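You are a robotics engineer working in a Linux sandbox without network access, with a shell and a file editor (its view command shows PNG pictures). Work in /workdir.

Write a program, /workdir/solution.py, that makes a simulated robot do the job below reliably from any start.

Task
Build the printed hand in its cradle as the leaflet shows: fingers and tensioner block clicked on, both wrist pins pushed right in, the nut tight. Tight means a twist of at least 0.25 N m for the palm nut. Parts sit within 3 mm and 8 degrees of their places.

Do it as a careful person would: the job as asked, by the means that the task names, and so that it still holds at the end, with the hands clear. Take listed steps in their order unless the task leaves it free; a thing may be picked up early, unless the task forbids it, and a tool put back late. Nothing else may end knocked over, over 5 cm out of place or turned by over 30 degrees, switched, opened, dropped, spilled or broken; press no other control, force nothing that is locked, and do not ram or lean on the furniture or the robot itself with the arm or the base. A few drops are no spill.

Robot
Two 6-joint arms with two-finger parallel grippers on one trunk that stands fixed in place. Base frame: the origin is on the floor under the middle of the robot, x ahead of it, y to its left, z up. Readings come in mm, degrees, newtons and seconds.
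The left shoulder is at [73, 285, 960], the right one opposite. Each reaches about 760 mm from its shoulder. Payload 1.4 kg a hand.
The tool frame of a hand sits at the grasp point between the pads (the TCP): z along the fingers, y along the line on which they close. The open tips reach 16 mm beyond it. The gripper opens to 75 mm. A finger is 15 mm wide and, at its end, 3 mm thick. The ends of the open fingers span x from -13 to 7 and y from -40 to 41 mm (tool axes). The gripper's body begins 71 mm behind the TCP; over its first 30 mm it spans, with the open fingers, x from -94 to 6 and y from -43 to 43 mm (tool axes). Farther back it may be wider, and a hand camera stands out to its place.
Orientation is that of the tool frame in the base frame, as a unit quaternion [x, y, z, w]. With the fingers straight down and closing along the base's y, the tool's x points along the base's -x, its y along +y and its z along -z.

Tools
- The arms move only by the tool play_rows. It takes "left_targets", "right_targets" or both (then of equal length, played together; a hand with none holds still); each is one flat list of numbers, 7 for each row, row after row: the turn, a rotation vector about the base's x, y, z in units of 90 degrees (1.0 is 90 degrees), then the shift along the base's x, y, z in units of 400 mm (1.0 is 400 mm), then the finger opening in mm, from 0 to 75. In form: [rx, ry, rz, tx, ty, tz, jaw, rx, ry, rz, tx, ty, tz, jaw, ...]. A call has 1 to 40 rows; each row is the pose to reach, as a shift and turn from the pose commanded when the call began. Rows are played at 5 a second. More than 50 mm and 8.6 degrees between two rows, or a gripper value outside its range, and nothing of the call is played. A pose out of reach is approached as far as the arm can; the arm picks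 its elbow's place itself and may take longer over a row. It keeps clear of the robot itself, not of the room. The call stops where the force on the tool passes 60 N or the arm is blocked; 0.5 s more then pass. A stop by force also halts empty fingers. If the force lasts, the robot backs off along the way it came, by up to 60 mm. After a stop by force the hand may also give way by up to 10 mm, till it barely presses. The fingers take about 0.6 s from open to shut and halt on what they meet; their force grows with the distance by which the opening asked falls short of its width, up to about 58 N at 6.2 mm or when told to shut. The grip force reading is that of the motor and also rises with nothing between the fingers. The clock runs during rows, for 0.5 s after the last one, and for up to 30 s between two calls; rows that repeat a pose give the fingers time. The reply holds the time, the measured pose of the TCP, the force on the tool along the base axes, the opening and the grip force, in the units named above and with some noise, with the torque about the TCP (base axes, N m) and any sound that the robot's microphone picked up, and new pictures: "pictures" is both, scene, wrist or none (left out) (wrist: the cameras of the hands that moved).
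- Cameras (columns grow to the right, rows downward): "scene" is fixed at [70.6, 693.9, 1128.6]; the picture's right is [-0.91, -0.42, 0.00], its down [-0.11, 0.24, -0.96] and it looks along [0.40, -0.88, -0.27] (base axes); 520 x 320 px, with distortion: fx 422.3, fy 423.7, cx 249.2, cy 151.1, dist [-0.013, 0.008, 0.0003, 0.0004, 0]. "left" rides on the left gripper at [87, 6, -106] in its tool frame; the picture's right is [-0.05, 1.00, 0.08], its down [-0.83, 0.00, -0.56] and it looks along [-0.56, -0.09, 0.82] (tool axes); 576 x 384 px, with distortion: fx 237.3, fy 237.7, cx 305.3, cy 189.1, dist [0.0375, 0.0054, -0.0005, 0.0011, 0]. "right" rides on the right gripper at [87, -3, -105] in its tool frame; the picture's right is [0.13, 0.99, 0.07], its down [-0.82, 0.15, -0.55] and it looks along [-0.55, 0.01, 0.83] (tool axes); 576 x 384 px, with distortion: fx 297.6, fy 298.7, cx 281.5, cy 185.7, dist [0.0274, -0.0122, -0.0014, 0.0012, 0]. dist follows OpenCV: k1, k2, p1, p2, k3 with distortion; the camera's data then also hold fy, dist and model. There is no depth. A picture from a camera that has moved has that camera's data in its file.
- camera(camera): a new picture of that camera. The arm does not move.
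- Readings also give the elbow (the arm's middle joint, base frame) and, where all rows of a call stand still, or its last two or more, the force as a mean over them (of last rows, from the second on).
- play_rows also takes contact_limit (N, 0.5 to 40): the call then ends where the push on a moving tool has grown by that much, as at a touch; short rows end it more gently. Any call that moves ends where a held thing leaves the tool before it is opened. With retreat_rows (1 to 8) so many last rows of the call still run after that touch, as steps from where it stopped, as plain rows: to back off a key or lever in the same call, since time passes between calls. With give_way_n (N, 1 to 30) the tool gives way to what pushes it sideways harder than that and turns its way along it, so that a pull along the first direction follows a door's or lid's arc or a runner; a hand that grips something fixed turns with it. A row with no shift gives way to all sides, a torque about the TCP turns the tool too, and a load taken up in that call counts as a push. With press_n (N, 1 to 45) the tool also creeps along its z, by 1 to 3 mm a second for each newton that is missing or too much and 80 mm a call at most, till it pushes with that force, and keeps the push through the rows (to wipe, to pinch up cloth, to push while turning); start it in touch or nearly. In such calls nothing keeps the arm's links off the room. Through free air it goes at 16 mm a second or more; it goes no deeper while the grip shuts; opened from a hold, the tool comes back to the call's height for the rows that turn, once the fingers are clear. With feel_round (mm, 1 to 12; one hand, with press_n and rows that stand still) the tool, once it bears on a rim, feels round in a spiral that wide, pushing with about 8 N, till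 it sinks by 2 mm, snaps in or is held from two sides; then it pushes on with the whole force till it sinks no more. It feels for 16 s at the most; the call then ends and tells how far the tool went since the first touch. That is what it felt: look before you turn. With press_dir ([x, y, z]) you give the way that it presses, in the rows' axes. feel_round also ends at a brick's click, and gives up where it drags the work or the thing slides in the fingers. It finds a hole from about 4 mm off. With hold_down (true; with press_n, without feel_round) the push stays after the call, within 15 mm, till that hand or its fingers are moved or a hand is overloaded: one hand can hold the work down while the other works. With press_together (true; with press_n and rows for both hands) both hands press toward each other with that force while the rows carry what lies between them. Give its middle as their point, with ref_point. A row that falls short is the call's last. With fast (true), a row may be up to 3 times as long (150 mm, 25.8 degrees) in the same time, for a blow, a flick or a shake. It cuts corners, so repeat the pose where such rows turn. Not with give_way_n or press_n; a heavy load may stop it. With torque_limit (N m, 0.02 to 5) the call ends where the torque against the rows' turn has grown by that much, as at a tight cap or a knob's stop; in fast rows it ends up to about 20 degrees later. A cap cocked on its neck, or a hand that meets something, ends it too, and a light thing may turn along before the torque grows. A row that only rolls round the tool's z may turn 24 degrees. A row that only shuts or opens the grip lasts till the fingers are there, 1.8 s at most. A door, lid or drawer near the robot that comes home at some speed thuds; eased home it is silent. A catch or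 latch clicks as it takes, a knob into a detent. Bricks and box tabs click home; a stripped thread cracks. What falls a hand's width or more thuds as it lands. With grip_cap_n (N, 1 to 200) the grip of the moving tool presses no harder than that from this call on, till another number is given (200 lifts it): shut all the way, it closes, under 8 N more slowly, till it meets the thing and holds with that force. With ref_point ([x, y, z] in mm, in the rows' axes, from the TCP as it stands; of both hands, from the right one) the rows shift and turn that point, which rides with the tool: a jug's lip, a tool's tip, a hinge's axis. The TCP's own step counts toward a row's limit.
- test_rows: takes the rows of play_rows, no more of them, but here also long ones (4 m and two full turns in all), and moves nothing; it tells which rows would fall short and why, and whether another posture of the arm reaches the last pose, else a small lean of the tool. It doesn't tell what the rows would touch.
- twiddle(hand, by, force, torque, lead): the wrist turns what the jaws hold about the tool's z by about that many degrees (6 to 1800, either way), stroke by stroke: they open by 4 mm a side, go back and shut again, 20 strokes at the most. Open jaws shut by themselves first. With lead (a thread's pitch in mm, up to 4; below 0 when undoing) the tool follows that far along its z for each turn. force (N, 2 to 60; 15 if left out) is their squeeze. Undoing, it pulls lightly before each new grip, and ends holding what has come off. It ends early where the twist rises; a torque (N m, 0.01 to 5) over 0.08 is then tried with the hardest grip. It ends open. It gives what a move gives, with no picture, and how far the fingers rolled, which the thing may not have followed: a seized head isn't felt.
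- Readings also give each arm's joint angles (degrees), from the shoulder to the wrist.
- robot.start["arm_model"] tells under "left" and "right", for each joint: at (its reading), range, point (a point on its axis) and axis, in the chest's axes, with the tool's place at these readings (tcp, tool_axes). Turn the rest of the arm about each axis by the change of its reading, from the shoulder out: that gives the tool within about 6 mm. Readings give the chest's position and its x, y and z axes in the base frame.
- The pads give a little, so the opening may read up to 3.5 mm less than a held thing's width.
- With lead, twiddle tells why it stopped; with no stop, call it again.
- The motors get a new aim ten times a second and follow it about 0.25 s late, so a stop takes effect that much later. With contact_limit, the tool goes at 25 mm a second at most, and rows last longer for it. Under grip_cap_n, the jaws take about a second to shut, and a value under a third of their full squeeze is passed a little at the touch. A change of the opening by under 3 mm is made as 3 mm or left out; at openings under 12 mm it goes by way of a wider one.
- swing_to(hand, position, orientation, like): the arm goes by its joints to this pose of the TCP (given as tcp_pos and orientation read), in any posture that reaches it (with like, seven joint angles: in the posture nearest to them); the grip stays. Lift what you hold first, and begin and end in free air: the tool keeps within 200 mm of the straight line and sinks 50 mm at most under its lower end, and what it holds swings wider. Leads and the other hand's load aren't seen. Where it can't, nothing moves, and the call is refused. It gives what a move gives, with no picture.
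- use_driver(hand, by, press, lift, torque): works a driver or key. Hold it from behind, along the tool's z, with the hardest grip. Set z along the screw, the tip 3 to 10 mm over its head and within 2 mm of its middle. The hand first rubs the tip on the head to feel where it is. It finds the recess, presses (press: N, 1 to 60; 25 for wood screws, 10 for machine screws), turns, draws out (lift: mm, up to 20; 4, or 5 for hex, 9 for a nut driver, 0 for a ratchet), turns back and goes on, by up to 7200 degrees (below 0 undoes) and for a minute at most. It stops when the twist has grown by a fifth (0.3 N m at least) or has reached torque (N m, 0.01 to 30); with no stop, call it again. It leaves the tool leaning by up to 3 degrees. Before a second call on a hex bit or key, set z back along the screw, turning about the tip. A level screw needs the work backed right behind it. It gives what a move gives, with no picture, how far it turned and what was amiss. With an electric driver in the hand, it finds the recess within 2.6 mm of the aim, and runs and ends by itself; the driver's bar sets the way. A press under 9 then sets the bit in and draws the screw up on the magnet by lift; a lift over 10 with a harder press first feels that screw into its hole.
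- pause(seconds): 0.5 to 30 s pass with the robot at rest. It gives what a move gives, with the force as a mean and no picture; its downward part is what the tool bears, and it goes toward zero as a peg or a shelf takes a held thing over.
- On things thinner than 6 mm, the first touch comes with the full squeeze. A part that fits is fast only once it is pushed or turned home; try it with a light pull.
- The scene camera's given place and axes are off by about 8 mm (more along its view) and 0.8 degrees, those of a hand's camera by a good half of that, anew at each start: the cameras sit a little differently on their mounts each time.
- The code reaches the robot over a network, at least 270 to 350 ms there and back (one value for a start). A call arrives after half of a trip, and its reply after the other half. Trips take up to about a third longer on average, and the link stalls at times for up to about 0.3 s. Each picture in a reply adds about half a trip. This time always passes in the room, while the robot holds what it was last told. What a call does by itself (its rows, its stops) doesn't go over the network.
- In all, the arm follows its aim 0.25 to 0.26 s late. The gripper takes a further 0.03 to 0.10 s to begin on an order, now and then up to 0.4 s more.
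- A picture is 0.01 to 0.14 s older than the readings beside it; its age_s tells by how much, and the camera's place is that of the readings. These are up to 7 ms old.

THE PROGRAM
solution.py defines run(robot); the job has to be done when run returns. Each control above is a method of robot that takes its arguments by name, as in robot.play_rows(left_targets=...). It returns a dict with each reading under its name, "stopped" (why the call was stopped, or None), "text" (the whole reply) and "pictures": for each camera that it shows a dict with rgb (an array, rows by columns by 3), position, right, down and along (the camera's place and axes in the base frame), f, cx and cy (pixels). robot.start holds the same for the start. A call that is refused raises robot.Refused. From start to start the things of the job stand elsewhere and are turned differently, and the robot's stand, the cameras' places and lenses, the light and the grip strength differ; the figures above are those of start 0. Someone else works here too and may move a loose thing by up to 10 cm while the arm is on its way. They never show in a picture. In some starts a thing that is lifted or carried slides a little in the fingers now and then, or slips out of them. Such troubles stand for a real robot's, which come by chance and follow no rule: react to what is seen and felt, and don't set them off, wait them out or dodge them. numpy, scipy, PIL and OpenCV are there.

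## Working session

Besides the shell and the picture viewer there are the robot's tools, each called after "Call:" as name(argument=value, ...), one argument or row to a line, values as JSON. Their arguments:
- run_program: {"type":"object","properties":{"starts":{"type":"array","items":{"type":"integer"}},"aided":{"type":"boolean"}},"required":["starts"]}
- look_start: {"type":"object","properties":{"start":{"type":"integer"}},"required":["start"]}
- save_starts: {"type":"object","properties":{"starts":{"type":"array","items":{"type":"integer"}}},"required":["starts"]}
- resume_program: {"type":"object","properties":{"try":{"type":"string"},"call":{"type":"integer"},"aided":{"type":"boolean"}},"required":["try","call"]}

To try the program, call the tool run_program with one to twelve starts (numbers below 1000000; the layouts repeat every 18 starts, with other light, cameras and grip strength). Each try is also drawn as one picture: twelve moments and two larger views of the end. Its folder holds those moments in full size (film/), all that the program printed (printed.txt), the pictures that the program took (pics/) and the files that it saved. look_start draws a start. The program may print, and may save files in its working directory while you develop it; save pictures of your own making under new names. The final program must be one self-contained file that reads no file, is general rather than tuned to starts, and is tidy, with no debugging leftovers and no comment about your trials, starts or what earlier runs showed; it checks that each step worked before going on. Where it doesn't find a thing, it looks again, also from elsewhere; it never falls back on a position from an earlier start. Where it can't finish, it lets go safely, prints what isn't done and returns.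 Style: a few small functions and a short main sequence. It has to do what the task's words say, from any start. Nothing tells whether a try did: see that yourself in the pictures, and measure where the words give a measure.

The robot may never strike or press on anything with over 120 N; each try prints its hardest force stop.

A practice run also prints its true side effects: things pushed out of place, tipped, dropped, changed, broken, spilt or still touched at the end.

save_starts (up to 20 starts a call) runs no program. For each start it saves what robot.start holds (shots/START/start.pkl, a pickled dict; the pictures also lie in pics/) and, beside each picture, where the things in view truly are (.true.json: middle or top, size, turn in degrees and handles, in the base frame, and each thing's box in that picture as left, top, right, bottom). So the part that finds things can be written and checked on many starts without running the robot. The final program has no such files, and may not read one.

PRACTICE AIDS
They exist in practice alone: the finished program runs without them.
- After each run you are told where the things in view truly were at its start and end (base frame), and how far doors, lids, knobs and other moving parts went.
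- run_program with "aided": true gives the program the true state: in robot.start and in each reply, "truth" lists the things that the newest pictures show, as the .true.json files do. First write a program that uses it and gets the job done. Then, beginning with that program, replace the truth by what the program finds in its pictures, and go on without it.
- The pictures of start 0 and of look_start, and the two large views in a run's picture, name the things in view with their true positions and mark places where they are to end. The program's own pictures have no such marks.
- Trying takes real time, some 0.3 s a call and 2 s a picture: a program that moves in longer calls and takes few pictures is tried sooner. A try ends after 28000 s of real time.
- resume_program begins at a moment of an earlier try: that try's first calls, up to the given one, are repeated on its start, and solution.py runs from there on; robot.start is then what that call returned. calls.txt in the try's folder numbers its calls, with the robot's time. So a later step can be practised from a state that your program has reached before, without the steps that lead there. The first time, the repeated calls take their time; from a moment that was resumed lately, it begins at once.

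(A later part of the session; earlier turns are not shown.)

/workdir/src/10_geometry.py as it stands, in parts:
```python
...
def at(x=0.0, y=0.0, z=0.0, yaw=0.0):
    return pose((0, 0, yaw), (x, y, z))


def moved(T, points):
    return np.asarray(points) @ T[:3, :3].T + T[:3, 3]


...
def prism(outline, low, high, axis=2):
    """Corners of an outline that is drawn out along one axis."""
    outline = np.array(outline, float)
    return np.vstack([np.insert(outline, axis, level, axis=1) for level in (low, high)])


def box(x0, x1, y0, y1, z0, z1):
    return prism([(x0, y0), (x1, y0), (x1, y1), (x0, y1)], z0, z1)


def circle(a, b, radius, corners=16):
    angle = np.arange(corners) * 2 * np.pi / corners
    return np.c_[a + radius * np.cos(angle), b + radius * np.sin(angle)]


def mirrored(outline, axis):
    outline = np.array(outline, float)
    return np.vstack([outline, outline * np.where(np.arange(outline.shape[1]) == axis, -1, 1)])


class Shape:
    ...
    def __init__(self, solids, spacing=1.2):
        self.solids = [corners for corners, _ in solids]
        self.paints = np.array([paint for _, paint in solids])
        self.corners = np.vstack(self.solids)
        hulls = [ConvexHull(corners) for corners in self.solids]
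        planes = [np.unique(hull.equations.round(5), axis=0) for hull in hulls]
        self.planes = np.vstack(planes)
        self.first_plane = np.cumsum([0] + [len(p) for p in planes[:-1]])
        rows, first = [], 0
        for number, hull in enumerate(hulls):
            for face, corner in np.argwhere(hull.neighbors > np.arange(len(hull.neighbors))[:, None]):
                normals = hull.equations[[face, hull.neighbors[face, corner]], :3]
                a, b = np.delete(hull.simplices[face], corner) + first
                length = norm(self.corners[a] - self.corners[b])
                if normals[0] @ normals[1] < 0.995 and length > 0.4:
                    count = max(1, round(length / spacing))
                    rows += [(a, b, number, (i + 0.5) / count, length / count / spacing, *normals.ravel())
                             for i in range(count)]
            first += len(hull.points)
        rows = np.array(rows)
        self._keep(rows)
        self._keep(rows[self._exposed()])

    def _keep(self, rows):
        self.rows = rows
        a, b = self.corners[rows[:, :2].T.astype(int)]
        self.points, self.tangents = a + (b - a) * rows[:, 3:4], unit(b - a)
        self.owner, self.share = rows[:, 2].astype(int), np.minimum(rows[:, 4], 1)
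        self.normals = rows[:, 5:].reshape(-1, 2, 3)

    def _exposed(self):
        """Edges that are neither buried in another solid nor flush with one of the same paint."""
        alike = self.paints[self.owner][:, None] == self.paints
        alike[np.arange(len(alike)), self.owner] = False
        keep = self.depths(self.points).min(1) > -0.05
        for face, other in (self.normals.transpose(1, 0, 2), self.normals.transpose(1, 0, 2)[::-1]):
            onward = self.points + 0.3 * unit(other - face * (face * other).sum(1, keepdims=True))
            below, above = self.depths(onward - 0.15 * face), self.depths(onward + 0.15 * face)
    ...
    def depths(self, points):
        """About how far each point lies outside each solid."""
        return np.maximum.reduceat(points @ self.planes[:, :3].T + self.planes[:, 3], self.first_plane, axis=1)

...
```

Call:
run_program(
  starts=[18,19,20,21,22,23,24,25,26,29,30,32],
  aided=true,
)

```text
start 18: the program ran to its end; ended at 61 s after 20 calls; force stops 0; side effects: none; picture: runs/007_start18/film.png
truly, at the start (base frame, mm): printed palm middle [301.0, -70.0, 761.0], turned -76.0 degrees; tendon bar middle [381.0, -658.0, 750.0], turned -165.0 degrees; palm cover middle [454.0, -21.0, 747.0], turned -97.0 degrees; forearm cuff middle [618.0, 162.0, 769.0], turned -154.0 degrees; wrist pin middle [435.0, -423.0, 751.0], turned 164.0 degrees; wrist pin middle [496.0, -397.0, 751.0], turned -48.0 degrees; thumb link middle [323.0, 97.0, 751.0], turned 57.0 degrees; thumb tip middle [618.0, -189.0, 751.0], turned 121.0 degrees; finger link middle [539.0, -462.0, 751.0], turned -23.0 degrees; finger tip middle [487.0, 114.0, 751.0], turned 56.0 degrees; finger link middle [416.0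, -121.0, 751.0], turned 94.0 degrees; finger tip middle [477.0, -737.0, 751.0], turned -156.0 degrees; finger link middle [306.0, -442.0, 751.0], turned 136.0 degrees; finger tip middle [282.0, -330.0, 751.0], turned 168.0 degrees; finger link middle [616.0, -106.0, 751.0], turned 17.0 degrees; finger tip middle [565.0, 11.0, 751.0], turned -27.0 degrees
truly, at the end (base frame, mm): printed palm middle [301.0, -70.0, 761.0], turned -76.0 degrees; tendon bar middle [381.0, -658.0, 750.0], turned -165.0 degrees; palm cover middle [454.0, -21.0, 747.0], turned -97.0 degrees; forearm cuff middle [618.0, 162.0, 769.0], turned -154.0 degrees; wrist pin middle [435.0, -423.0, 751.0], turned 164.0 degrees; wrist pin middle [496.0, -397.0, 751.0], turned -48.0 degrees; thumb link middle [323.0, 97.0, 751.0], turned 57.0 degrees; finger link middle [539.0, -462.0, 751.0], turned -23.0 degrees; finger tip middle [477.0, -737.0, 751.0], turned -156.0 degrees; finger link middle [306.0, -442.0, 751.0], turned 136.0 degrees; finger tip middle [282.0, -330.0, 751.0], turned 168.0 degrees; finger link middle [616.0, -106.0, 751.0], turned 17.0 degrees; palm nut middle [594.0, -624.0, 749.0], turned -132.0 degrees; tensioner block middle [449.0, -572.0, 751.0], turned -23.0 degrees; switch board middle [419.0, 789.0, 752.0], turned -87.0 degrees

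start 19: the program ran to its end; ended at 63 s after 20 calls; force stops 0; side effects: none; picture: runs/007_start19/film.png
truly, at the start (base frame, mm): printed palm middle [526.0, 55.0, 759.0], turned 24.0 degrees; tendon bar middle [325.0, -771.0, 749.0], turned -58.0 degrees; palm cover middle [404.0, -52.0, 746.0], turned 110.0 degrees; forearm cuff middle [261.0, -108.0, 766.0], turned -160.0 degrees; wrist pin middle [574.0, -555.0, 750.0], turned -153.0 degrees; thumb link middle [294.0, -557.0, 750.0], turned 59.0 degrees; thumb tip middle [419.0, -398.0, 750.0], turned -61.0 degrees; finger link middle [490.0, -539.0, 750.0], turned -102.0 degrees; finger tip middle [334.0, -511.0, 750.0], turned 101.0 degrees; finger link middle [531.0, -105.0, 750.0], turned 21.0 degrees; finger tip middle [271.0, 54.0, 750.0], turned 104.0 degrees; finger link middle [571.0, -446.0, 750.0], turned 23.0 degrees; finger tip middle [223.0, -268.0, 750.0], turned 76.0 degrees; finger link middle [238.0, -629.0, 750.0], turned -89.0 degrees; finger tip middle [309.0, 128.0, 750.0], turned 14.0 degrees; palm nut middle [301.0, -618.0, 748.0], turned -65.0 degrees
truly, at the end (base frame, mm): printed palm middle [526.0, 55.0, 759.0], turned 24.0 degrees; tendon bar middle [325.0, -771.0, 749.0], turned -58.0 degrees; palm cover middle [404.0, -52.0, 746.0], turned 110.0 degrees; forearm cuff middle [261.0, -108.0, 766.0], turned -160.0 degrees; wrist pin middle [574.0, -555.0, 750.0], turned -153.0 degrees; thumb link middle [294.0, -557.0, 750.0], turned 59.0 degrees; thumb tip middle [419.0, -398.0, 750.0], turned -61.0 degrees; finger link middle [490.0, -539.0, 750.0], turned -102.0 degrees; finger tip middle [334.0, -511.0, 750.0], turned 101.0 degrees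; finger link middle [531.0, -105.0, 750.0], turned 21.0 degrees; finger link middle [571.0, -446.0, 750.0], turned 23.0 degrees; finger tip middle [223.0, -268.0, 750.0], turned 76.0 degrees; finger link middle [238.0, -629.0, 750.0], turned -89.0 degrees; palm nut middle [301.0, -618.0, 748.0], turned -65.0 degrees; switch board middle [327.0, 768.0, 752.0], turned -87.0 degrees

start 20: the program ran to its end; ended at 63 s after 20 calls; force stops 0; side effects: none; picture: runs/007_start20/film.png
truly, at the start (base frame, mm): printed palm middle [276.0, -181.0, 764.0], turned 53.0 degrees; tendon bar middle [360.0, -467.0, 754.0], turned 103.0 degrees; palm cover middle [352.0, 9.0, 752.0], turned -101.0 degrees; forearm cuff middle [461.0, -93.0, 771.0], turned 14.0 degrees; wrist pin middle [439.0, -226.0, 755.0], turned -110.0 degrees; wrist pin middle [318.0, -537.0, 755.0], turned 60.0 degrees; thumb link middle [240.0, 29.0, 756.0], turned -161.0 degrees; thumb tip middle [197.0, -332.0, 756.0], turned -137.0 degrees; finger link middle [386.0, 136.0, 756.0], turned 36.0 degrees; finger tip middle [191.0, -545.0, 756.0], turned 128.0 degrees; finger link middle [248.0, -474.0, 756.0], turned -65.0 degrees; finger tip middle [370.0, -559.0, 756.0], turned 174.0 degrees; finger link middle [436.0, -482.0, 756.0], turned -3.0 degrees; finger tip middle [519.0, 59.0, 756.0], turned 50.0 degrees; finger link middle [412.0, -720.0, 756.0], turned 127.0 degrees; finger tip middle [257.0, -583.0, 756.0], turned 23.0 degrees
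truly, at the end (base frame, mm): printed palm middle [276.0, -181.0, 764.0], turned 53.0 degrees; tendon bar middle [360.0, -467.0, 754.0], turned 103.0 degrees; palm cover middle [352.0, 9.0, 752.0], turned -101.0 degrees; forearm cuff middle [461.0, -93.0, 771.0], turned 14.0 degrees; wrist pin middle [318.0, -537.0, 755.0], turned 60.0 degrees; thumb link middle [240.0, 29.0, 756.0], turned -161.0 degrees; finger link middle [386.0, 136.0, 756.0], turned 36.0 degrees; finger tip middle [191.0, -545.0, 756.0], turned 128.0 degrees; finger link middle [248.0, -474.0, 756.0], turned -65.0 degrees; finger tip middle [370.0, -559.0, 756.0], turned 174.0 degrees; finger link middle [436.0, -482.0, 756.0], turned -3.0 degrees; finger tip middle [519.0, 59.0, 756.0], turned 50.0 degrees; finger link middle [412.0, -720.0, 756.0], turned 127.0 degrees; finger tip middle [257.0, -583.0, 756.0], turned 23.0 degrees; palm nut middle [388.0, -93.0, 753.0], turned 116.0 degrees; tensioner block middle [248.0, -724.0, 755.0], turned -113.0 degrees

start 21: the program ran to its end; ended at 64 s after 20 calls; force stops 0; side effects: none; picture: runs/007_start21/film.png
truly, at the start (base frame, mm): printed palm middle [234.0, -111.0, 749.0], turned -73.0 degrees; tendon bar middle [183.0, -349.0, 739.0], turned 5.0 degrees; palm cover middle [486.0, -71.0, 737.0], turned 0.0 degrees; forearm cuff middle [633.0, 8.0, 756.0], turned -120.0 degrees; wrist pin middle [226.0, 6.0, 740.0], turned 144.0 degrees; wrist pin middle [253.0, -571.0, 740.0], turned 69.0 degrees; thumb link middle [311.0, -198.0, 741.0], turned -160.0 degrees; thumb tip middle [282.0, -850.0, 741.0], turned -128.0 degrees; finger link middle [477.0, -619.0, 741.0], turned -165.0 degrees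; finger tip middle [401.0, -579.0, 741.0], turned -160.0 degrees; finger link middle [442.0, -117.0, 741.0], turned -128.0 degrees; finger tip middle [140.0, -631.0, 741.0], turned -23.0 degrees; finger link middle [418.0, 48.0, 741.0], turned -34.0 degrees; finger tip middle [175.0, -756.0, 741.0], turned -79.0 degrees; finger link middle [292.0, 128.0, 741.0], turned -77.0 degrees; finger tip middle [535.0, -262.0, 741.0], turned 23.0 degrees
truly, at the end (base frame, mm): tendon bar middle [183.0, -349.0, 739.0], turned 5.0 degrees; palm cover middle [486.0, -71.0, 737.0], turned 0.0 degrees; forearm cuff middle [633.0, 8.0, 756.0], turned -120.0 degrees; wrist pin middle [253.0, -571.0, 740.0], turned 69.0 degrees; thumb link middle [311.0, -198.0, 741.0], turned -160.0 degrees; thumb tip middle [282.0, -850.0, 741.0], turned -128.0 degrees; finger link middle [477.0, -619.0, 741.0], turned -165.0 degrees; finger tip middle [401.0, -579.0, 741.0], turned -160.0 degrees; finger link middle [442.0, -117.0, 741.0], turned -128.0 degrees; finger tip middle [140.0, -631.0, 741.0], turned -23.0 degrees; finger link middle [418.0, 48.0, 741.0], turned -34.0 degrees; finger tip middle [175.0, -756.0, 741.0], turned -79.0 degrees; finger tip middle [535.0, -262.0, 741.0], turned 23.0 degrees; palm nut middle [282.0, -488.0, 738.0], turned 96.0 degrees; tensioner block middle [353.0, -805.0, 740.0], turned -155.0 degrees; switch board middle [489.0, 695.0, 742.0], turned -98.0 degrees

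start 22: the program ran to its end; ended at 63 s after 20 calls; force stops 0; side effects: none; picture: runs/007_start22/film.png
truly, at the start (base frame, mm): printed palm middle [333.0, -132.0, 751.0], turned -114.0 degrees; tendon bar middle [477.0, -723.0, 740.0], turned 11.0 degrees; palm cover middle [441.0, -150.0, 738.0], turned -167.0 degrees; forearm cuff middle [503.0, 75.0, 758.0], turned -28.0 degrees; wrist pin middle [249.0, -320.0, 741.0], turned -95.0 degrees; wrist pin middle [480.0, -540.0, 741.0], turned -86.0 degrees; thumb link middle [347.0, -649.0, 742.0], turned 29.0 degrees; thumb tip middle [396.0, -587.0, 742.0], turned -146.0 degrees; finger link middle [237.0, -588.0, 742.0], turned 119.0 degrees; finger tip middle [543.0, -458.0, 742.0], turned -100.0 degrees; finger link middle [486.0, -25.0, 742.0], turned 104.0 degrees; finger tip middle [262.0, -414.0, 742.0], turned -25.0 degrees; finger link middle [446.0, -539.0, 742.0], turned 170.0 degrees; finger tip middle [574.0, -234.0, 742.0], turned 152.0 degrees; finger link middle [542.0, -109.0, 742.0], turned -150.0 degrees; finger tip middle [464.0, -483.0, 742.0], turned -63.0 degrees
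truly, at the end (base frame, mm): printed palm middle [333.0, -132.0, 751.0], turned -114.0 degrees; tendon bar middle [477.0, -723.0, 740.0], turned 11.0 degrees; forearm cuff middle [503.0, 75.0, 758.0], turned -28.0 degrees; wrist pin middle [249.0, -320.0, 741.0], turned -95.0 degrees; wrist pin middle [480.0, -540.0, 741.0], turned -86.0 degrees; thumb link middle [347.0, -649.0, 742.0], turned 29.0 degrees; thumb tip middle [396.0, -587.0, 742.0], turned -146.0 degrees; finger link middle [237.0, -588.0, 742.0], turned 119.0 degrees; finger tip middle [543.0, -458.0, 742.0], turned -100.0 degrees; finger tip middle [262.0, -414.0, 742.0], turned -25.0 degrees; finger link middle [446.0, -539.0, 742.0], turned 170.0 degrees; finger tip middle [574.0, -234.0, 742.0], turned 152.0 degrees; finger tip middle [464.0, -483.0, 742.0], turned -63.0 degrees; palm nut middle [270.0, 47.0, 739.0], turned 163.0 degrees; tensioner block middle [294.0, -460.0, 741.0], turned 71.0 degrees; switch board middle [521.0, 704.0, 742.0], turned -95.0 degrees

start 23: the program ran to its end; ended at 62 s after 20 calls; force stops 0; side effects: none; picture: runs/007_start23/film.png
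truly, at the start (base frame, mm): printed palm middle [264.0, -137.0, 751.0], turned -92.0 degrees; tendon bar middle [339.0, -494.0, 739.0], turned 175.0 degrees; palm cover middle [428.0, -119.0, 737.0], turned 84.0 degrees; forearm cuff middle [656.0, 8.0, 758.0], turned -113.0 degrees; wrist pin middle [495.0, -90.0, 740.0], turned -69.0 degrees; wrist pin middle [367.0, 53.0, 740.0], turned 79.0 degrees; thumb link middle [590.0, -632.0, 741.0], turned -103.0 degrees; thumb tip middle [266.0, -369.0, 741.0], turned 63.0 degrees; finger link middle [403.0, -684.0, 741.0], turned -57.0 degrees; finger tip middle [273.0, -20.0, 741.0], turned 61.0 degrees; finger link middle [409.0, -472.0, 741.0], turned -10.0 degrees; finger tip middle [472.0, -561.0, 741.0], turned 153.0 degrees; finger link middle [292.0, -641.0, 741.0], turned 149.0 degrees; finger tip middle [372.0, -547.0, 741.0], turned 17.0 degrees; finger link middle [496.0, -438.0, 741.0], turned 30.0 degrees; finger tip middle [421.0, 152.0, 741.0], turned 150.0 degrees
truly, at the end (base frame, mm): printed palm middle [264.0, -137.0, 751.0], turned -92.0 degrees; tendon bar middle [339.0, -494.0, 739.0], turned 175.0 degrees; palm cover middle [428.0, -119.0, 737.0], turned 84.0 degrees; forearm cuff middle [656.0, 8.0, 758.0], turned -113.0 degrees; wrist pin middle [495.0, -90.0, 740.0], turned -69.0 degrees; thumb link middle [590.0, -632.0, 741.0], turned -103.0 degrees; thumb tip middle [266.0, -369.0, 741.0], turned 63.0 degrees; finger link middle [403.0, -684.0, 741.0], turned -57.0 degrees; finger tip middle [273.0, -20.0, 741.0], turned 61.0 degrees; finger link middle [409.0, -472.0, 741.0], turned -10.0 degrees; finger tip middle [472.0, -561.0, 741.0], turned 153.0 degrees; finger link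 middle [292.0, -641.0, 741.0], turned 149.0 degrees; finger tip middle [372.0, -547.0, 741.0], turned 17.0 degrees; finger link middle [496.0, -438.0, 741.0], turned 30.0 degrees; palm nut middle [242.0, 67.0, 738.0], turned 22.0 degrees; tensioner block middle [284.0, -526.0, 740.0], turned 118.0 degrees

start 24: the program ran to its end; ended at 61 s after 20 calls; force stops 0; side effects: none; picture: runs/007_start24/film.png
truly, at the start (base frame, mm): printed palm middle [398.0, -82.0, 766.0], turned 105.0 degrees; tendon bar middle [691.0, -341.0, 756.0], turned 20.0 degrees; palm cover middle [519.0, -45.0, 753.0], turned 7.0 degrees; forearm cuff middle [686.0, 97.0, 773.0], turned -155.0 degrees; wrist pin middle [409.0, -552.0, 757.0], turned -38.0 degrees; wrist pin middle [452.0, -574.0, 757.0], turned 21.0 degrees; thumb link middle [390.0, -367.0, 757.0], turned 36.0 degrees; thumb tip middle [639.0, -59.0, 757.0], turned -40.0 degrees; finger link middle [548.0, -345.0, 757.0], turned 75.0 degrees; finger tip middle [421.0, -643.0, 757.0], turned 96.0 degrees; finger link middle [649.0, -586.0, 757.0], turned -147.0 degrees; finger tip middle [430.0, 90.0, 757.0], turned -89.0 degrees; finger link middle [623.0, -493.0, 757.0], turned -12.0 degrees; finger tip middle [510.0, -449.0, 757.0], turned 175.0 degrees; finger link middle [366.0, 149.0, 757.0], turned -14.0 degrees; finger tip middle [631.0, -126.0, 757.0], turned 12.0 degrees
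truly, at the end (base frame, mm): printed palm middle [398.0, -82.0, 766.0], turned 105.0 degrees; tendon bar middle [691.0, -341.0, 756.0], turned 20.0 degrees; palm cover middle [519.0, -45.0, 753.0], turned 7.0 degrees; forearm cuff middle [686.0, 97.0, 773.0], turned -155.0 degrees; wrist pin middle [409.0, -552.0, 757.0], turned -38.0 degrees; wrist pin middle [452.0, -574.0, 757.0], turned 21.0 degrees; thumb link middle [390.0, -367.0, 757.0], turned 36.0 degrees; finger tip middle [421.0, -643.0, 757.0], turned 96.0 degrees; finger link middle [649.0, -586.0, 757.0], turned -147.0 degrees; finger tip middle [430.0, 90.0, 757.0], turned -89.0 degrees; finger link middle [623.0, -493.0, 757.0], turned -12.0 degrees; finger tip middle [510.0, -449.0, 757.0], turned 175.0 degrees; finger link middle [366.0, 149.0, 757.0], turned -14.0 degrees; palm nut middle [419.0, 208.0, 755.0], turned 131.0 degrees; tensioner block middle [343.0, -500.0, 757.0], turned 176.0 degrees

start 25: the program ran to its end; ended at 60 s after 20 calls; force stops 0; side effects: none; picture: runs/007_start25/film.png
truly, at the start (base frame, mm): printed palm middle [414.0, 459.0, 764.0], turned 179.0 degrees; tendon bar middle [352.0, 36.0, 752.0], turned 95.0 degrees; palm cover middle [496.0, 575.0, 750.0], turned -6.0 degrees; forearm cuff middle [567.0, 650.0, 772.0], turned 78.0 degrees; wrist pin middle [443.0, 107.0, 753.0], turned 125.0 degrees; wrist pin middle [270.0, -13.0, 753.0], turned -49.0 degrees; thumb link middle [596.0, 154.0, 754.0], turned -89.0 degrees; thumb tip middle [391.0, 548.0, 754.0], turned 59.0 degrees; finger link middle [311.0, 553.0, 754.0], turned -124.0 degrees; finger tip middle [580.0, 84.0, 754.0], turned 154.0 degrees; finger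 link middle [289.0, -132.0, 754.0], turned -167.0 degrees; finger tip middle [294.0, 84.0, 754.0], turned 28.0 degrees; finger link middle [626.0, 247.0, 754.0], turned 33.0 degrees; finger tip middle [615.0, -30.0, 754.0], turned 42.0 degrees; finger link middle [270.0, 354.0, 754.0], turned 12.0 degrees; finger tip middle [636.0, 367.0, 754.0], turned -144.0 degrees
truly, at the end (base frame, mm): printed palm middle [414.0, 459.0, 764.0], turned 179.0 degrees; palm cover middle [496.0, 575.0, 750.0], turned -6.0 degrees; forearm cuff middle [567.0, 650.0, 772.0], turned 78.0 degrees; wrist pin middle [443.0, 107.0, 753.0], turned 125.0 degrees; thumb link middle [596.0, 154.0, 754.0], turned -89.0 degrees; thumb tip middle [391.0, 548.0, 754.0], turned 59.0 degrees; finger link middle [311.0, 553.0, 754.0], turned -124.0 degrees; finger tip middle [580.0, 84.0, 754.0], turned 154.0 degrees; finger link middle [626.0, 247.0, 754.0], turned 33.0 degrees; finger tip middle [615.0, -30.0, 754.0], turned 42.0 degrees; finger link middle [270.0, 354.0, 754.0], turned 12.0 degrees; finger tip middle [636.0, 367.0, 754.0], turned -144.0 degrees

start 26: the program ran to its end; ended at 64 s after 20 calls; force stops 0; side effects: none; picture: runs/007_start26/film.png
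truly, at the start (base frame, mm): printed palm middle [286.0, -71.0, 753.0], turned 80.0 degrees; tendon bar middle [366.0, -699.0, 743.0], turned -103.0 degrees; palm cover middle [426.0, -38.0, 740.0], turned -14.0 degrees; forearm cuff middle [590.0, 30.0, 761.0], turned -74.0 degrees; wrist pin middle [584.0, -200.0, 744.0], turned -94.0 degrees; wrist pin middle [479.0, -466.0, 744.0], turned -106.0 degrees; thumb link middle [411.0, -510.0, 744.0], turned 25.0 degrees; thumb tip middle [488.0, -382.0, 744.0], turned 47.0 degrees; finger link middle [561.0, -342.0, 744.0], turned 110.0 degrees; finger tip middle [400.0, 63.0, 744.0], turned 80.0 degrees; finger link middle [531.0, -699.0, 744.0], turned 115.0 degrees; finger tip middle [582.0, 133.0, 744.0], turned 129.0 degrees; finger link middle [382.0, 144.0, 744.0], turned 9.0 degrees; finger tip middle [288.0, 100.0, 744.0], turned -117.0 degrees; finger link middle [230.0, -307.0, 744.0], turned 175.0 degrees; finger tip middle [239.0, -751.0, 744.0], turned -29.0 degrees
truly, at the end (base frame, mm): printed palm middle [286.0, -71.0, 753.0], turned 80.0 degrees; tendon bar middle [366.0, -699.0, 743.0], turned -103.0 degrees; palm cover middle [426.0, -38.0, 740.0], turned -14.0 degrees; forearm cuff middle [590.0, 30.0, 761.0], turned -74.0 degrees; wrist pin middle [584.0, -200.0, 744.0], turned -94.0 degrees; wrist pin middle [479.0, -466.0, 744.0], turned -106.0 degrees; thumb link middle [411.0, -510.0, 744.0], turned 25.0 degrees; thumb tip middle [488.0, -382.0, 744.0], turned 47.0 degrees; finger link middle [561.0, -342.0, 744.0], turned 110.0 degrees; finger tip middle [400.0, 63.0, 744.0], turned 80.0 degrees; finger link middle [531.0, -699.0, 744.0], turned 115.0 degrees; finger link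 middle [382.0, 144.0, 744.0], turned 9.0 degrees; finger tip middle [288.0, 100.0, 744.0], turned -117.0 degrees; finger link middle [230.0, -307.0, 744.0], turned 175.0 degrees; finger tip middle [239.0, -751.0, 744.0], turned -29.0 degrees; palm nut middle [299.0, -558.0, 742.0], turned -5.0 degrees

start 29: the program ran to its end; ended at 64 s after 20 calls; force stops 0; side effects: none; picture: runs/007_start29/film.png
truly, at the start (base frame, mm): printed palm middle [455.0, 415.0, 753.0], turned -83.0 degrees; tendon bar middle [308.0, -347.0, 743.0], turned 175.0 degrees; palm cover middle [646.0, 356.0, 740.0], turned 1.0 degrees; forearm cuff middle [615.0, 526.0, 761.0], turned -130.0 degrees; wrist pin middle [587.0, 41.0, 744.0], turned 164.0 degrees; wrist pin middle [460.0, -7.0, 744.0], turned -176.0 degrees; thumb link middle [452.0, -184.0, 744.0], turned 127.0 degrees; thumb tip middle [692.0, 251.0, 744.0], turned 155.0 degrees; finger link middle [462.0, 300.0, 744.0], turned 54.0 degrees; finger tip middle [549.0, -33.0, 744.0], turned -177.0 degrees; finger link middle [318.0, -200.0, 744.0], turned 51.0 degrees; finger tip middle [530.0, -150.0, 744.0], turned -62.0 degrees; finger link middle [460.0, -257.0, 744.0], turned 50.0 degrees; finger tip middle [380.0, 40.0, 744.0], turned 25.0 degrees; finger link middle [516.0, 560.0, 744.0], turned -19.0 degrees; finger tip middle [549.0, 384.0, 744.0], turned -22.0 degrees
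truly, at the end (base frame, mm): printed palm middle [455.0, 415.0, 753.0], turned -83.0 degrees; tendon bar middle [308.0, -347.0, 743.0], turned 175.0 degrees; palm cover middle [646.0, 356.0, 740.0], turned 1.0 degrees; forearm cuff middle [615.0, 526.0, 761.0], turned -130.0 degrees; wrist pin middle [587.0, 41.0, 744.0], turned 164.0 degrees; wrist pin middle [460.0, -7.0, 744.0], turned -176.0 degrees; thumb link middle [452.0, -184.0, 744.0], turned 127.0 degrees; thumb tip middle [692.0, 251.0, 744.0], turned 155.0 degrees; finger link middle [462.0, 300.0, 744.0], turned 54.0 degrees; finger tip middle [549.0, -33.0, 744.0], turned -177.0 degrees; finger link middle [318.0, -200.0, 744.0], turned 51.0 degrees; finger tip middle [380.0, 40.0, 744.0], turned 25.0 degrees; finger link middle [516.0, 560.0, 744.0], turned -19.0 degrees; finger tip middle [549.0, 384.0, 744.0], turned -22.0 degrees; palm nut middle [354.0, -40.0, 742.0], turned -137.0 degrees; tensioner block middle [396.0, 305.0, 744.0], turned -114.0 degrees

start 30: the program ran to its end; ended at 60 s after 20 calls; force stops 0; side effects: none; picture: runs/007_start30/film.png
truly, at the start (base frame, mm): printed palm middle [617.0, 276.0, 762.0], turned 114.0 degrees; tendon bar middle [269.0, 106.0, 750.0], turned -91.0 degrees; palm cover middle [659.0, 153.0, 748.0], turned 32.0 degrees; forearm cuff middle [473.0, 92.0, 769.0], turned 77.0 degrees; wrist pin middle [338.0, 149.0, 751.0], turned 139.0 degrees; wrist pin middle [485.0, 292.0, 751.0], turned -105.0 degrees; thumb link middle [337.0, -489.0, 752.0], turned 167.0 degrees; thumb tip middle [453.0, -242.0, 752.0], turned 168.0 degrees; finger link middle [428.0, -439.0, 752.0], turned 111.0 degrees; finger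 tip middle [279.0, -208.0, 752.0], turned -170.0 degrees; finger link middle [285.0, -7.0, 752.0], turned -5.0 degrees; finger tip middle [298.0, -285.0, 752.0], turned 139.0 degrees; finger link middle [535.0, -326.0, 752.0], turned 146.0 degrees; finger tip middle [404.0, -504.0, 752.0], turned 14.0 degrees; finger link middle [395.0, -406.0, 752.0], turned -64.0 degrees; finger tip middle [478.0, -413.0, 752.0], turned -143.0 degrees
truly, at the end (base frame, mm): tendon bar middle [269.0, 106.0, 750.0], turned -91.0 degrees; forearm cuff middle [473.0, 92.0, 769.0], turned 77.0 degrees; thumb link middle [337.0, -489.0, 752.0], turned 167.0 degrees; finger link middle [428.0, -439.0, 752.0], turned 111.0 degrees; finger tip middle [279.0, -208.0, 752.0], turned -170.0 degrees; finger link middle [285.0, -7.0, 752.0], turned -5.0 degrees; finger link middle [535.0, -326.0, 752.0], turned 146.0 degrees; finger tip middle [404.0, -504.0, 752.0], turned 14.0 degrees; finger link middle [395.0, -406.0, 752.0], turned -64.0 degrees; finger tip middle [478.0, -413.0, 752.0], turned -143.0 degrees; tensioner block middle [616.0, -416.0, 751.0], turned -108.0 degrees

start 32: the program ran to its end; ended at 63 s after 20 calls; force stops 0; side effects: none; picture: runs/007_start32/film.png
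truly, at the start (base frame, mm): printed palm middle [709.0, 534.0, 758.0], turned -54.0 degrees; tendon bar middle [630.0, 581.0, 747.0], turned 151.0 degrees; palm cover middle [540.0, 446.0, 745.0], turned 25.0 degrees; forearm cuff middle [392.0, 460.0, 765.0], turned -19.0 degrees; wrist pin middle [443.0, 0.0, 748.0], turned 60.0 degrees; wrist pin middle [433.0, 122.0, 749.0], turned 95.0 degrees; thumb link middle [499.0, 376.0, 749.0], turned -122.0 degrees; thumb tip middle [617.0, 308.0, 749.0], turned 133.0 degrees; finger link middle [609.0, -66.0, 749.0], turned 20.0 degrees; finger tip middle [291.0, -87.0, 749.0], turned 145.0 degrees; finger link middle [455.0, -94.0, 749.0], turned 138.0 degrees; finger tip middle [300.0, 325.0, 749.0], turned 116.0 degrees; finger link middle [315.0, -201.0, 749.0], turned -106.0 degrees; finger tip middle [420.0, 574.0, 749.0], turned -95.0 degrees; finger link middle [271.0, -14.0, 749.0], turned 56.0 degrees; finger tip middle [601.0, -203.0, 749.0], turned -58.0 degrees
truly, at the end (base frame, mm): printed palm middle [709.0, 534.0, 758.0], turned -54.0 degrees; tendon bar middle [630.0, 581.0, 747.0], turned 151.0 degrees; palm cover middle [540.0, 446.0, 745.0], turned 25.0 degrees; forearm cuff middle [392.0, 460.0, 765.0], turned -19.0 degrees; wrist pin middle [443.0, 0.0, 748.0], turned 60.0 degrees; wrist pin middle [433.0, 122.0, 749.0], turned 95.0 degrees; thumb link middle [499.0, 376.0, 749.0], turned -122.0 degrees; finger link middle [609.0, -66.0, 749.0], turned 20.0 degrees; finger tip middle [291.0, -87.0, 749.0], turned 145.0 degrees; finger link middle [455.0, -94.0, 749.0], turned 138.0 degrees; finger tip middle [300.0, 325.0, 749.0], turned 116.0 degrees; finger link middle [315.0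, -201.0, 749.0], turned -106.0 degrees; finger tip middle [420.0, 574.0, 749.0], turned -95.0 degrees; finger link middle [271.0, -14.0, 749.0], turned 56.0 degrees; finger tip middle [601.0, -203.0, 749.0], turned -58.0 degrees; palm nut middle [290.0, 89.0, 747.0], turned -77.0 degrees
```

```bash
cd /workdir
cat runs/007_start18/log.txt; grep -h "hand" runs/007_*/log.txt | head; ls runs/007_start18/pics | head -20 | tr '\n' ' '; python3 - <<'E'
import pickle,glob,numpy as np,cv2
ims=[]
for f in sorted(glob.glob('runs/007_*/log.pkl')):
    L=pickle.load(open(f,'rb')); s=int(f.split('start')[1][:2]); r=L[5 if s in(25,29,32) else 13]
    im=list(r['pictures'].values())[0]['rgb'][...,::-1].copy(); cv2.putText(im,str(s),(250,370),0,1,(0,255,255),2); ims.append(im)
cv2.imwrite('v/a.png',cv2.resize(np.vstack([np.hstack(ims[i:i+4]) for i in range(0,12,4)]),None,fx=.85,fy=.85,interpolation=cv2.INTER_AREA))
E
```

```text
left [70. 16. 77. 87. -0. -0.] [-4.  -1.9 -0.1] None []
right [-70.  16.  77.  87.   0.   0.] [-2.4  2.7  0.3] None []
left [64. 27. 67. 86.  0. 84.] [-3.8 -3.3  1.6] None []
left [39. 27. 67. 86.  0. 84.] [-0.5  1.4  0. ] None []
left [14. 27. 67. 86.  0. 84.] [-1.   2.1 -2.4] None []
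left [-11.  27.  67.  86.   0.  84.] [-0.8 -0.4 -3.7] None []
left [-36.  27.  67.  86.   0.  84.] [ 1.1 -0.8 -3. ] None []
left [-45.  15.  78.  72.  -0.  -0.] [ 1.9  0.6 -3.5] None []
left [-20.   5.  90.  85.  -0.  -0.] [ 3.  -3.3 -1.5] None []
left [10. 15. 78. 67. -0.  0.] [-1.3  0.3  2.3] None []
left [60. 16. 77. 87.  0. -0.] [-0.3 -0.3 -0.1] None []
right [-64.  27.  67.  86.  -0. -84.] [-2.2  1.3  1.7] None []
right [-39.  27.  67.  86.  -0. -84.] [-0.7  0.3  0.3] None []
right [-14.  27.  67.  86.  -0. -84.] [0.3 2.4 2.7] None []
right [ 11.  27.  67.  86.  -0. -84.] [ 0.6 -1.1  1.6] None []
right [ 36.  27.  67.  86.  -0. -84.] [-0.9 -0.3 -3.9] None []
right [45. 15. 78. 72.  0.  0.] [ 0.9 -1.1 -3. ] None []
right [20.  5. 90. 85.  0.  0.] [ 2.5 -2.5  0.7] None []
right [-10.  15.  78.  67.   0.  -0.] [-5.2  1.2  0.1] None []
right [-60.  16.  77.  87.  -0.   0.] [ 1.2 -2.8  1.5] None []
000_left.json 000_left.png 000_right.json 000_right.png 000_scene.json 000_scene.png 004_left.json 004_left.png 005_left.json 005_left.png 007_left.json 007_left.png 008_left.json 008_left.png 009_left.json 009_left.png 011_left.json 011_left.png 012_left.json 012_left.png 
```

View /workdir/v/a.png

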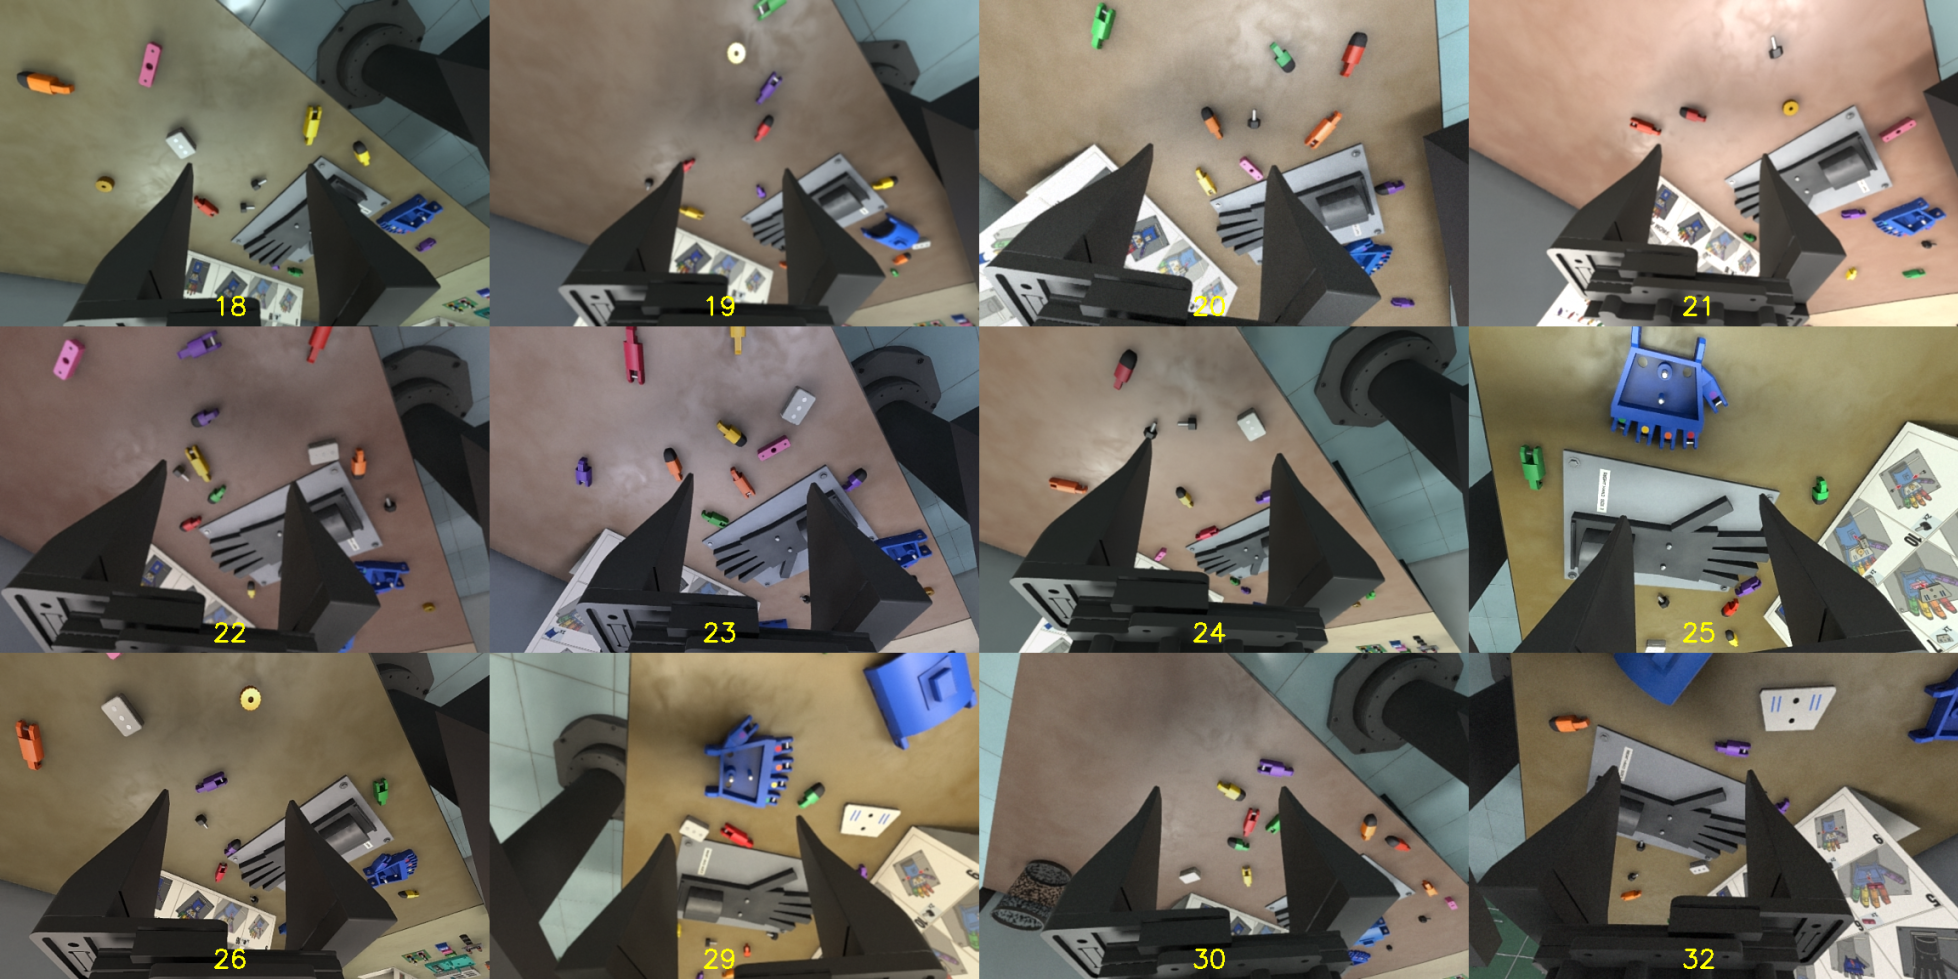

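```bash
cd /workdir
cat > src/20_shapes.py <<'E'
# ---------------------------------------------------------------- the kit
# All parts of a kit grow or shrink together; these are the measures at scale 1. The hand's frame lies between
# the cradle's pegs, with x towards the fingers and y towards the thumb.

FINGERS = {  # knuckle, length of the link, of the tip, and of the cradle's rest
    'green': (at(67.7, -39.1, 0, -12), 38.0, 35.5, 69.5),
    'yellow': (at(75.0, -13.1, 0, -4), 46.4, 42.3, 84.0),
    'orange': (at(77.1, 13.1, 0, 3), 48.7, 45.8, 89.3),
    'red': (at(71.8, 39.1, 0, 10), 44.1, 42.3, 81.8),
    'purple': (at(22.1, 60.2, 0, 46), 35.7, 33.8, 64.3)}


def finger_section(x, width=8.2, height=18.1):
    k = width / 8.2
    return prism(mirrored([(width, 0), (width, height - 2.4 * k), (4.4 * k, height - 0.4 * k), (0, height)], 0), x, x, 0)


def finger_body(x0, x1):
    return [(np.vstack([finger_section(x0), finger_section(x1)]), 'own')]


def lobe(root, end, height, cut):
    """Outline of a lug with two cut corners."""
    neck = end - cut * np.sign(end - root)
    return [(root, 0), (neck, 0), (end, cut), (end, height - cut), (neck, height), (root, height)]


def fork(x):
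    cheeks = [(prism(lobe(x - 8.8, x + 7.3, 13.7, 3.9), 4.1 * side, 8.2 * side, 1), 'own') for side in (1, -1)]
    return cheeks + [(prism(circle(x, 7.7, 1.8, 12), -4.1, 4.1, 1), 'steel')]


def hook():
    return [(prism([(-7.3, 10), (-7.3, 12.6), (-3.3, 16.6), (9, 16.6), (9, 10)], -3.7, 3.7, 1), 'own'),
            (box(-7.3, -2.7, -3.7, 3.7, 2.3, 10), 'own'), (box(2.7, 9, -3.7, 3.7, 2.3, 10), 'own')]


def dot(x, y, radius, top):
    return prism(circle(x, y, radius), top - 1, top + 0.1), 'dot'


def slab(x, y, height):
    return prism(mirrored(mirrored([(x, y - 2.2), (x - 2.2, y)], 0), 1), 0, height), 'own'


def arch(width, shoulder, top):
    radius = (width ** 2 + (top - shoulder) ** 2) / (2 * (top - shoulder))
    angle = np.linspace(-1, 1, 11) * np.arcsin(width / radius)
    return np.vstack([(-width, 0), np.c_[radius * np.sin(angle), top - radius * (1 - np.cos(angle))], (width, 0)])


def link_solids(length):
    return hook() + finger_body(9, length - 8.8) + fork(length)


def tip_solids(length):
    seam = finger_section(length - 14.6, 8, 17.2)
    cap = np.vstack([seam, finger_section(length - 3.5, 6.8, 14.3), finger_section(length, 4.5, 7.9)])
    return hook() + [(np.vstack([finger_section(9), seam]), 'own'), (cap, 'black')]


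def palm_solids():
    solids = [(prism(mirrored([(-12.7, 32.3), (-8.3, 33.54)], 1), 0, 20.7), 'own'),
              (box(41.4, 54.1, -47.6, 47.6, 0, 20.7), 'own'),
              (prism(mirrored([(-8.3, 28), (41.4, 41.8)], 1), 0, 4.1), 'own'),
              (prism(circle(2.2, 0, 7.4), 4.1, 20.7), 'own'),
              (prism(circle(2.2, 0, 3), 20.7, 37.3), 'steel'), (prism(circle(27.7, 0, 3.1), 4.1, 27), 'steel')]
    for side in (1, -1):
        solids += [(prism(np.array([(-8.3, 28), (-8.3, 33.54), (41.4, 47.6), (41.4, 41.8)]) * (1, side), 0, 20.7), 'own'),
                   (prism(lobe(-16.8, -32.6, 23.7, 4.1) + [(-12.7, 0), (-12.7, 20.7)], 26.3 * side, 32.3 * side, 1), 'own'),
                   dot(0, 22.2 * side, 4.6, 4.1)]
    for colour, (knuckle, *_) in FINGERS.items():
        stub = fork(0) + finger_body(-30 if colour == 'purple' else -24, -8.8) + [dot(-12.3, 0, 3.8, 18.1)]
        solids += [(moved(knuckle, corners), paint) for corners, paint in stub]
    return solids


def cover_solids():
    return [(prism(mirrored([(-11.7, 31.9), (37.3, 45.5), (41.5, 41.3)], 1), 0, 8.4), 'own'),
            dot(2.2, 0, 3.2, 8.4), dot(27.7, 0, 3.2, 8.4)]


def cuff_solids():
    outer, inner = arch(39.9, 25.8, 41.9), arch(35.1, 23.9, 37.1)
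    solids = [(prism([*outer[i:i + 2], *inner[i:i + 2]], -46.8, 42.7, 0), 'own') for i in range(len(outer) - 1)]
    for side in (1, -1):
        solids += [(prism(lobe(42.7, 63, 23.6, 2.5), 33.9 * side, 39.9 * side, 1), 'own'),
                   (prism(circle(54.5, 14.3, 3.5), 33.8 * side, 40 * side, 1), 'dot')]
    return solids + [(box(-20, 20, -14, 14, 41.1, 43.1), 'own'), (box(-12.7, 12.7, -7.3, 7.3, 43.1, 52.6), 'own')]


def cradle_solids():
    return ([(box(-145.5, 135.3, -95.2, 132.5, -19.8, -13.9), 'own'), (box(-104.3, -92.3, 52.2, 124.7, -15, -13.8), 'dot'),
             (box(-132, -1.7, -46.8, 46.8, -13.9, 0), 'rest'), (box(-132, -128, -46.8, 46.8, 0, 4.9), 'rest'),
             (prism(mirrored([(-1.7, 46.8), (66, 55.6)], 1), -13.9, 0), 'rest'),
             (prism(arch(34.3, 22, 36.8), -115.3, -49.8, 0), 'rest')]
            + [(moved(knuckle, box(-28, rest, -9.9, 9.9, -13.9, 0)), 'rest') for knuckle, _, _, rest in FINGERS.values()]
            + [(prism(circle(0, 22.2 * side, 2.7), 0, 8.5), 'steel') for side in (1, -1)])


def jaw_solids(side, opening):
    """The two fingers of a gripper, in its tool frame."""
    sign = 1 if side == 'left' else -1
    tip = [(14.2, -6.4, 0, 2.7), (-12.4, -30.2, 1, 7.45)]
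    solids = [box(-45, 5.7, sign * (opening / 2 - 35.1), sign * (opening / 2 + 3), -69.1, -64.3)]
    for way, root in ((sign, [(-49.5, -61.9, 3, 23), (-69.1, -94, 3, 23)]),
                      (-sign, [(-54.5, -65.7, 3, 25.1), (-62.5, -80, 3, 25.1)])):
        rings = [box(back, 5.7, way * (opening / 2 + inner), way * (opening / 2 + outer), z, z)
                 for z, back, inner, outer in tip + root]
        solids += [np.vstack(pair) for pair in zip(rings, rings[1:])]
    return [(corners, 'own') for corners in solids]


E
python3 - <<'E'
s=open('/workdir/src/10_geometry.py').read()
s=s.replace('''        self._keep(rows[self._exposed()])
''','''        self._keep(rows[self._exposed()])
        self.middle = (self.corners.min(0) + self.corners.max(0)) / 2
        self.radius = norm(self.corners - self.middle, axis=1).max()
        self.skin, self.skin_paints = self._scatter(hulls)

    def _scatter(self, hulls, count=400):
        """Points all over the surface, and their paints."""
        triangles = np.vstack([hull.points[hull.simplices] for hull in hulls])
        paints = np.repeat(self.paints, [len(hull.simplices) for hull in hulls])
        areas = norm(np.cross(triangles[:, 1] - triangles[:, 0], triangles[:, 2] - triangles[:, 0]), axis=1)
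        random = np.random.default_rng(0)
        chosen = random.choice(len(areas), count, p=areas / areas.sum())
        points = np.einsum('ni,nij->nj', random.dirichlet([2, 2, 2], count), triangles[chosen])
        outside = (self.depths(points) < 0.2).sum(1) == 1
        return points[outside], paints[chosen][outside]
''')
open('/workdir/src/10_geometry.py','w').write(s)
E
python3 - <<'E'
import pickle,glob,numpy as np,cv2
np.set_printoptions(suppress=True,precision=2,linewidth=170)
for f in sorted(glob.glob('/workdir/runs/007_*/log.pkl')):
    L=pickle.load(open(f,'rb'))
    for h in ('left','right'):
        P=np.array([r['pictures'][h]['rgb'] for r in L if h in r.get('pictures',{})]).astype(float)
        g=P[:,340:380,240:340].mean((1,2)); b=g/g.mean(1,keepdims=True)
        print(f[-10:-8],h,g.mean().round(),b.mean(0),b.std(0),end=' | ')
    print()
print(L[5]['pictures']['left'].keys()); print(L[5]['truth'][:1])
E
```

```text
18 left 33.0 [1.03 1.06 0.91] [0.   0.01 0.01] | 18 right 79.0 [1.   1.06 0.94] [0.1  0.03 0.13] | 
19 left 37.0 [1.01 1.01 0.98] [0.   0.01 0.01] | 19 right 52.0 [1.01 1.02 0.96] [0.04 0.01 0.05] | 
20 left 72.0 [1.01 1.01 0.98] [0.01 0.01 0.01] | 20 right 107.0 [1.   1.01 0.98] [0.08 0.01 0.08] | 
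21 left 54.0 [0.99 1.06 0.95] [0.02 0.01 0.02] | 21 right 54.0 [1.03 1.01 0.97] [0. 0. 0.] | 
22 left 83.0 [1.03 0.98 0.98] [0.05 0.02 0.04] | 22 right 54.0 [1.02 0.99 0.99] [0.05 0.02 0.05] | 
23 left 40.0 [0.96 1.   1.04] [0.03 0.   0.03] | 23 right 37.0 [0.94 0.98 1.08] [0.04 0.01 0.04] | 
24 left 60.0 [1.03 1.02 0.95] [0.06 0.01 0.06] | 24 right 44.0 [0.97 1.03 1.  ] [0.01 0.   0.01] | 
25 left 125.0 [1.04 1.08 0.88] [0.16 0.03 0.16] | 25 right 78.0 [1.04 1.04 0.92] [0.09 0.03 0.1 ] | 
26 left 48.0 [1.11 0.97 0.92] [0.03 0.01 0.04] | 26 right 45.0 [1.07 1.01 0.92] [0.03 0.01 0.03] | 
29 left 107.0 [1.11 1.04 0.85] [0.14 0.02 0.14] | 29 right 43.0 [1.01 1.01 0.98] [0.03 0.01 0.03] | 
30 left 54.0 [0.99 1.02 0.98] [0.01 0.01 0.01] | 30 right 39.0 [1.   1.03 0.98] [0.01 0.   0.01] | 
32 left 40.0 [1.   1.   0.99] [0.01 0.   0.  ] | 32 right 43.0 [1.   1.04 0.95] [0.01 0.01 0.02] | 
dict_keys(['position', 'right', 'down', 'along', 'f', 'cx', 'cy', 'fy', 'dist', 'model', 'age_s', 'rgb'])
[{'name': 'printed palm', 'centre': [709.0, 534.0, 758.0], 'size': [108.0, 106.0, 34.0], 'yaw': -54.0, 'tilt': 0, 'foot_top_z': [741.0, 775.0]}]
```

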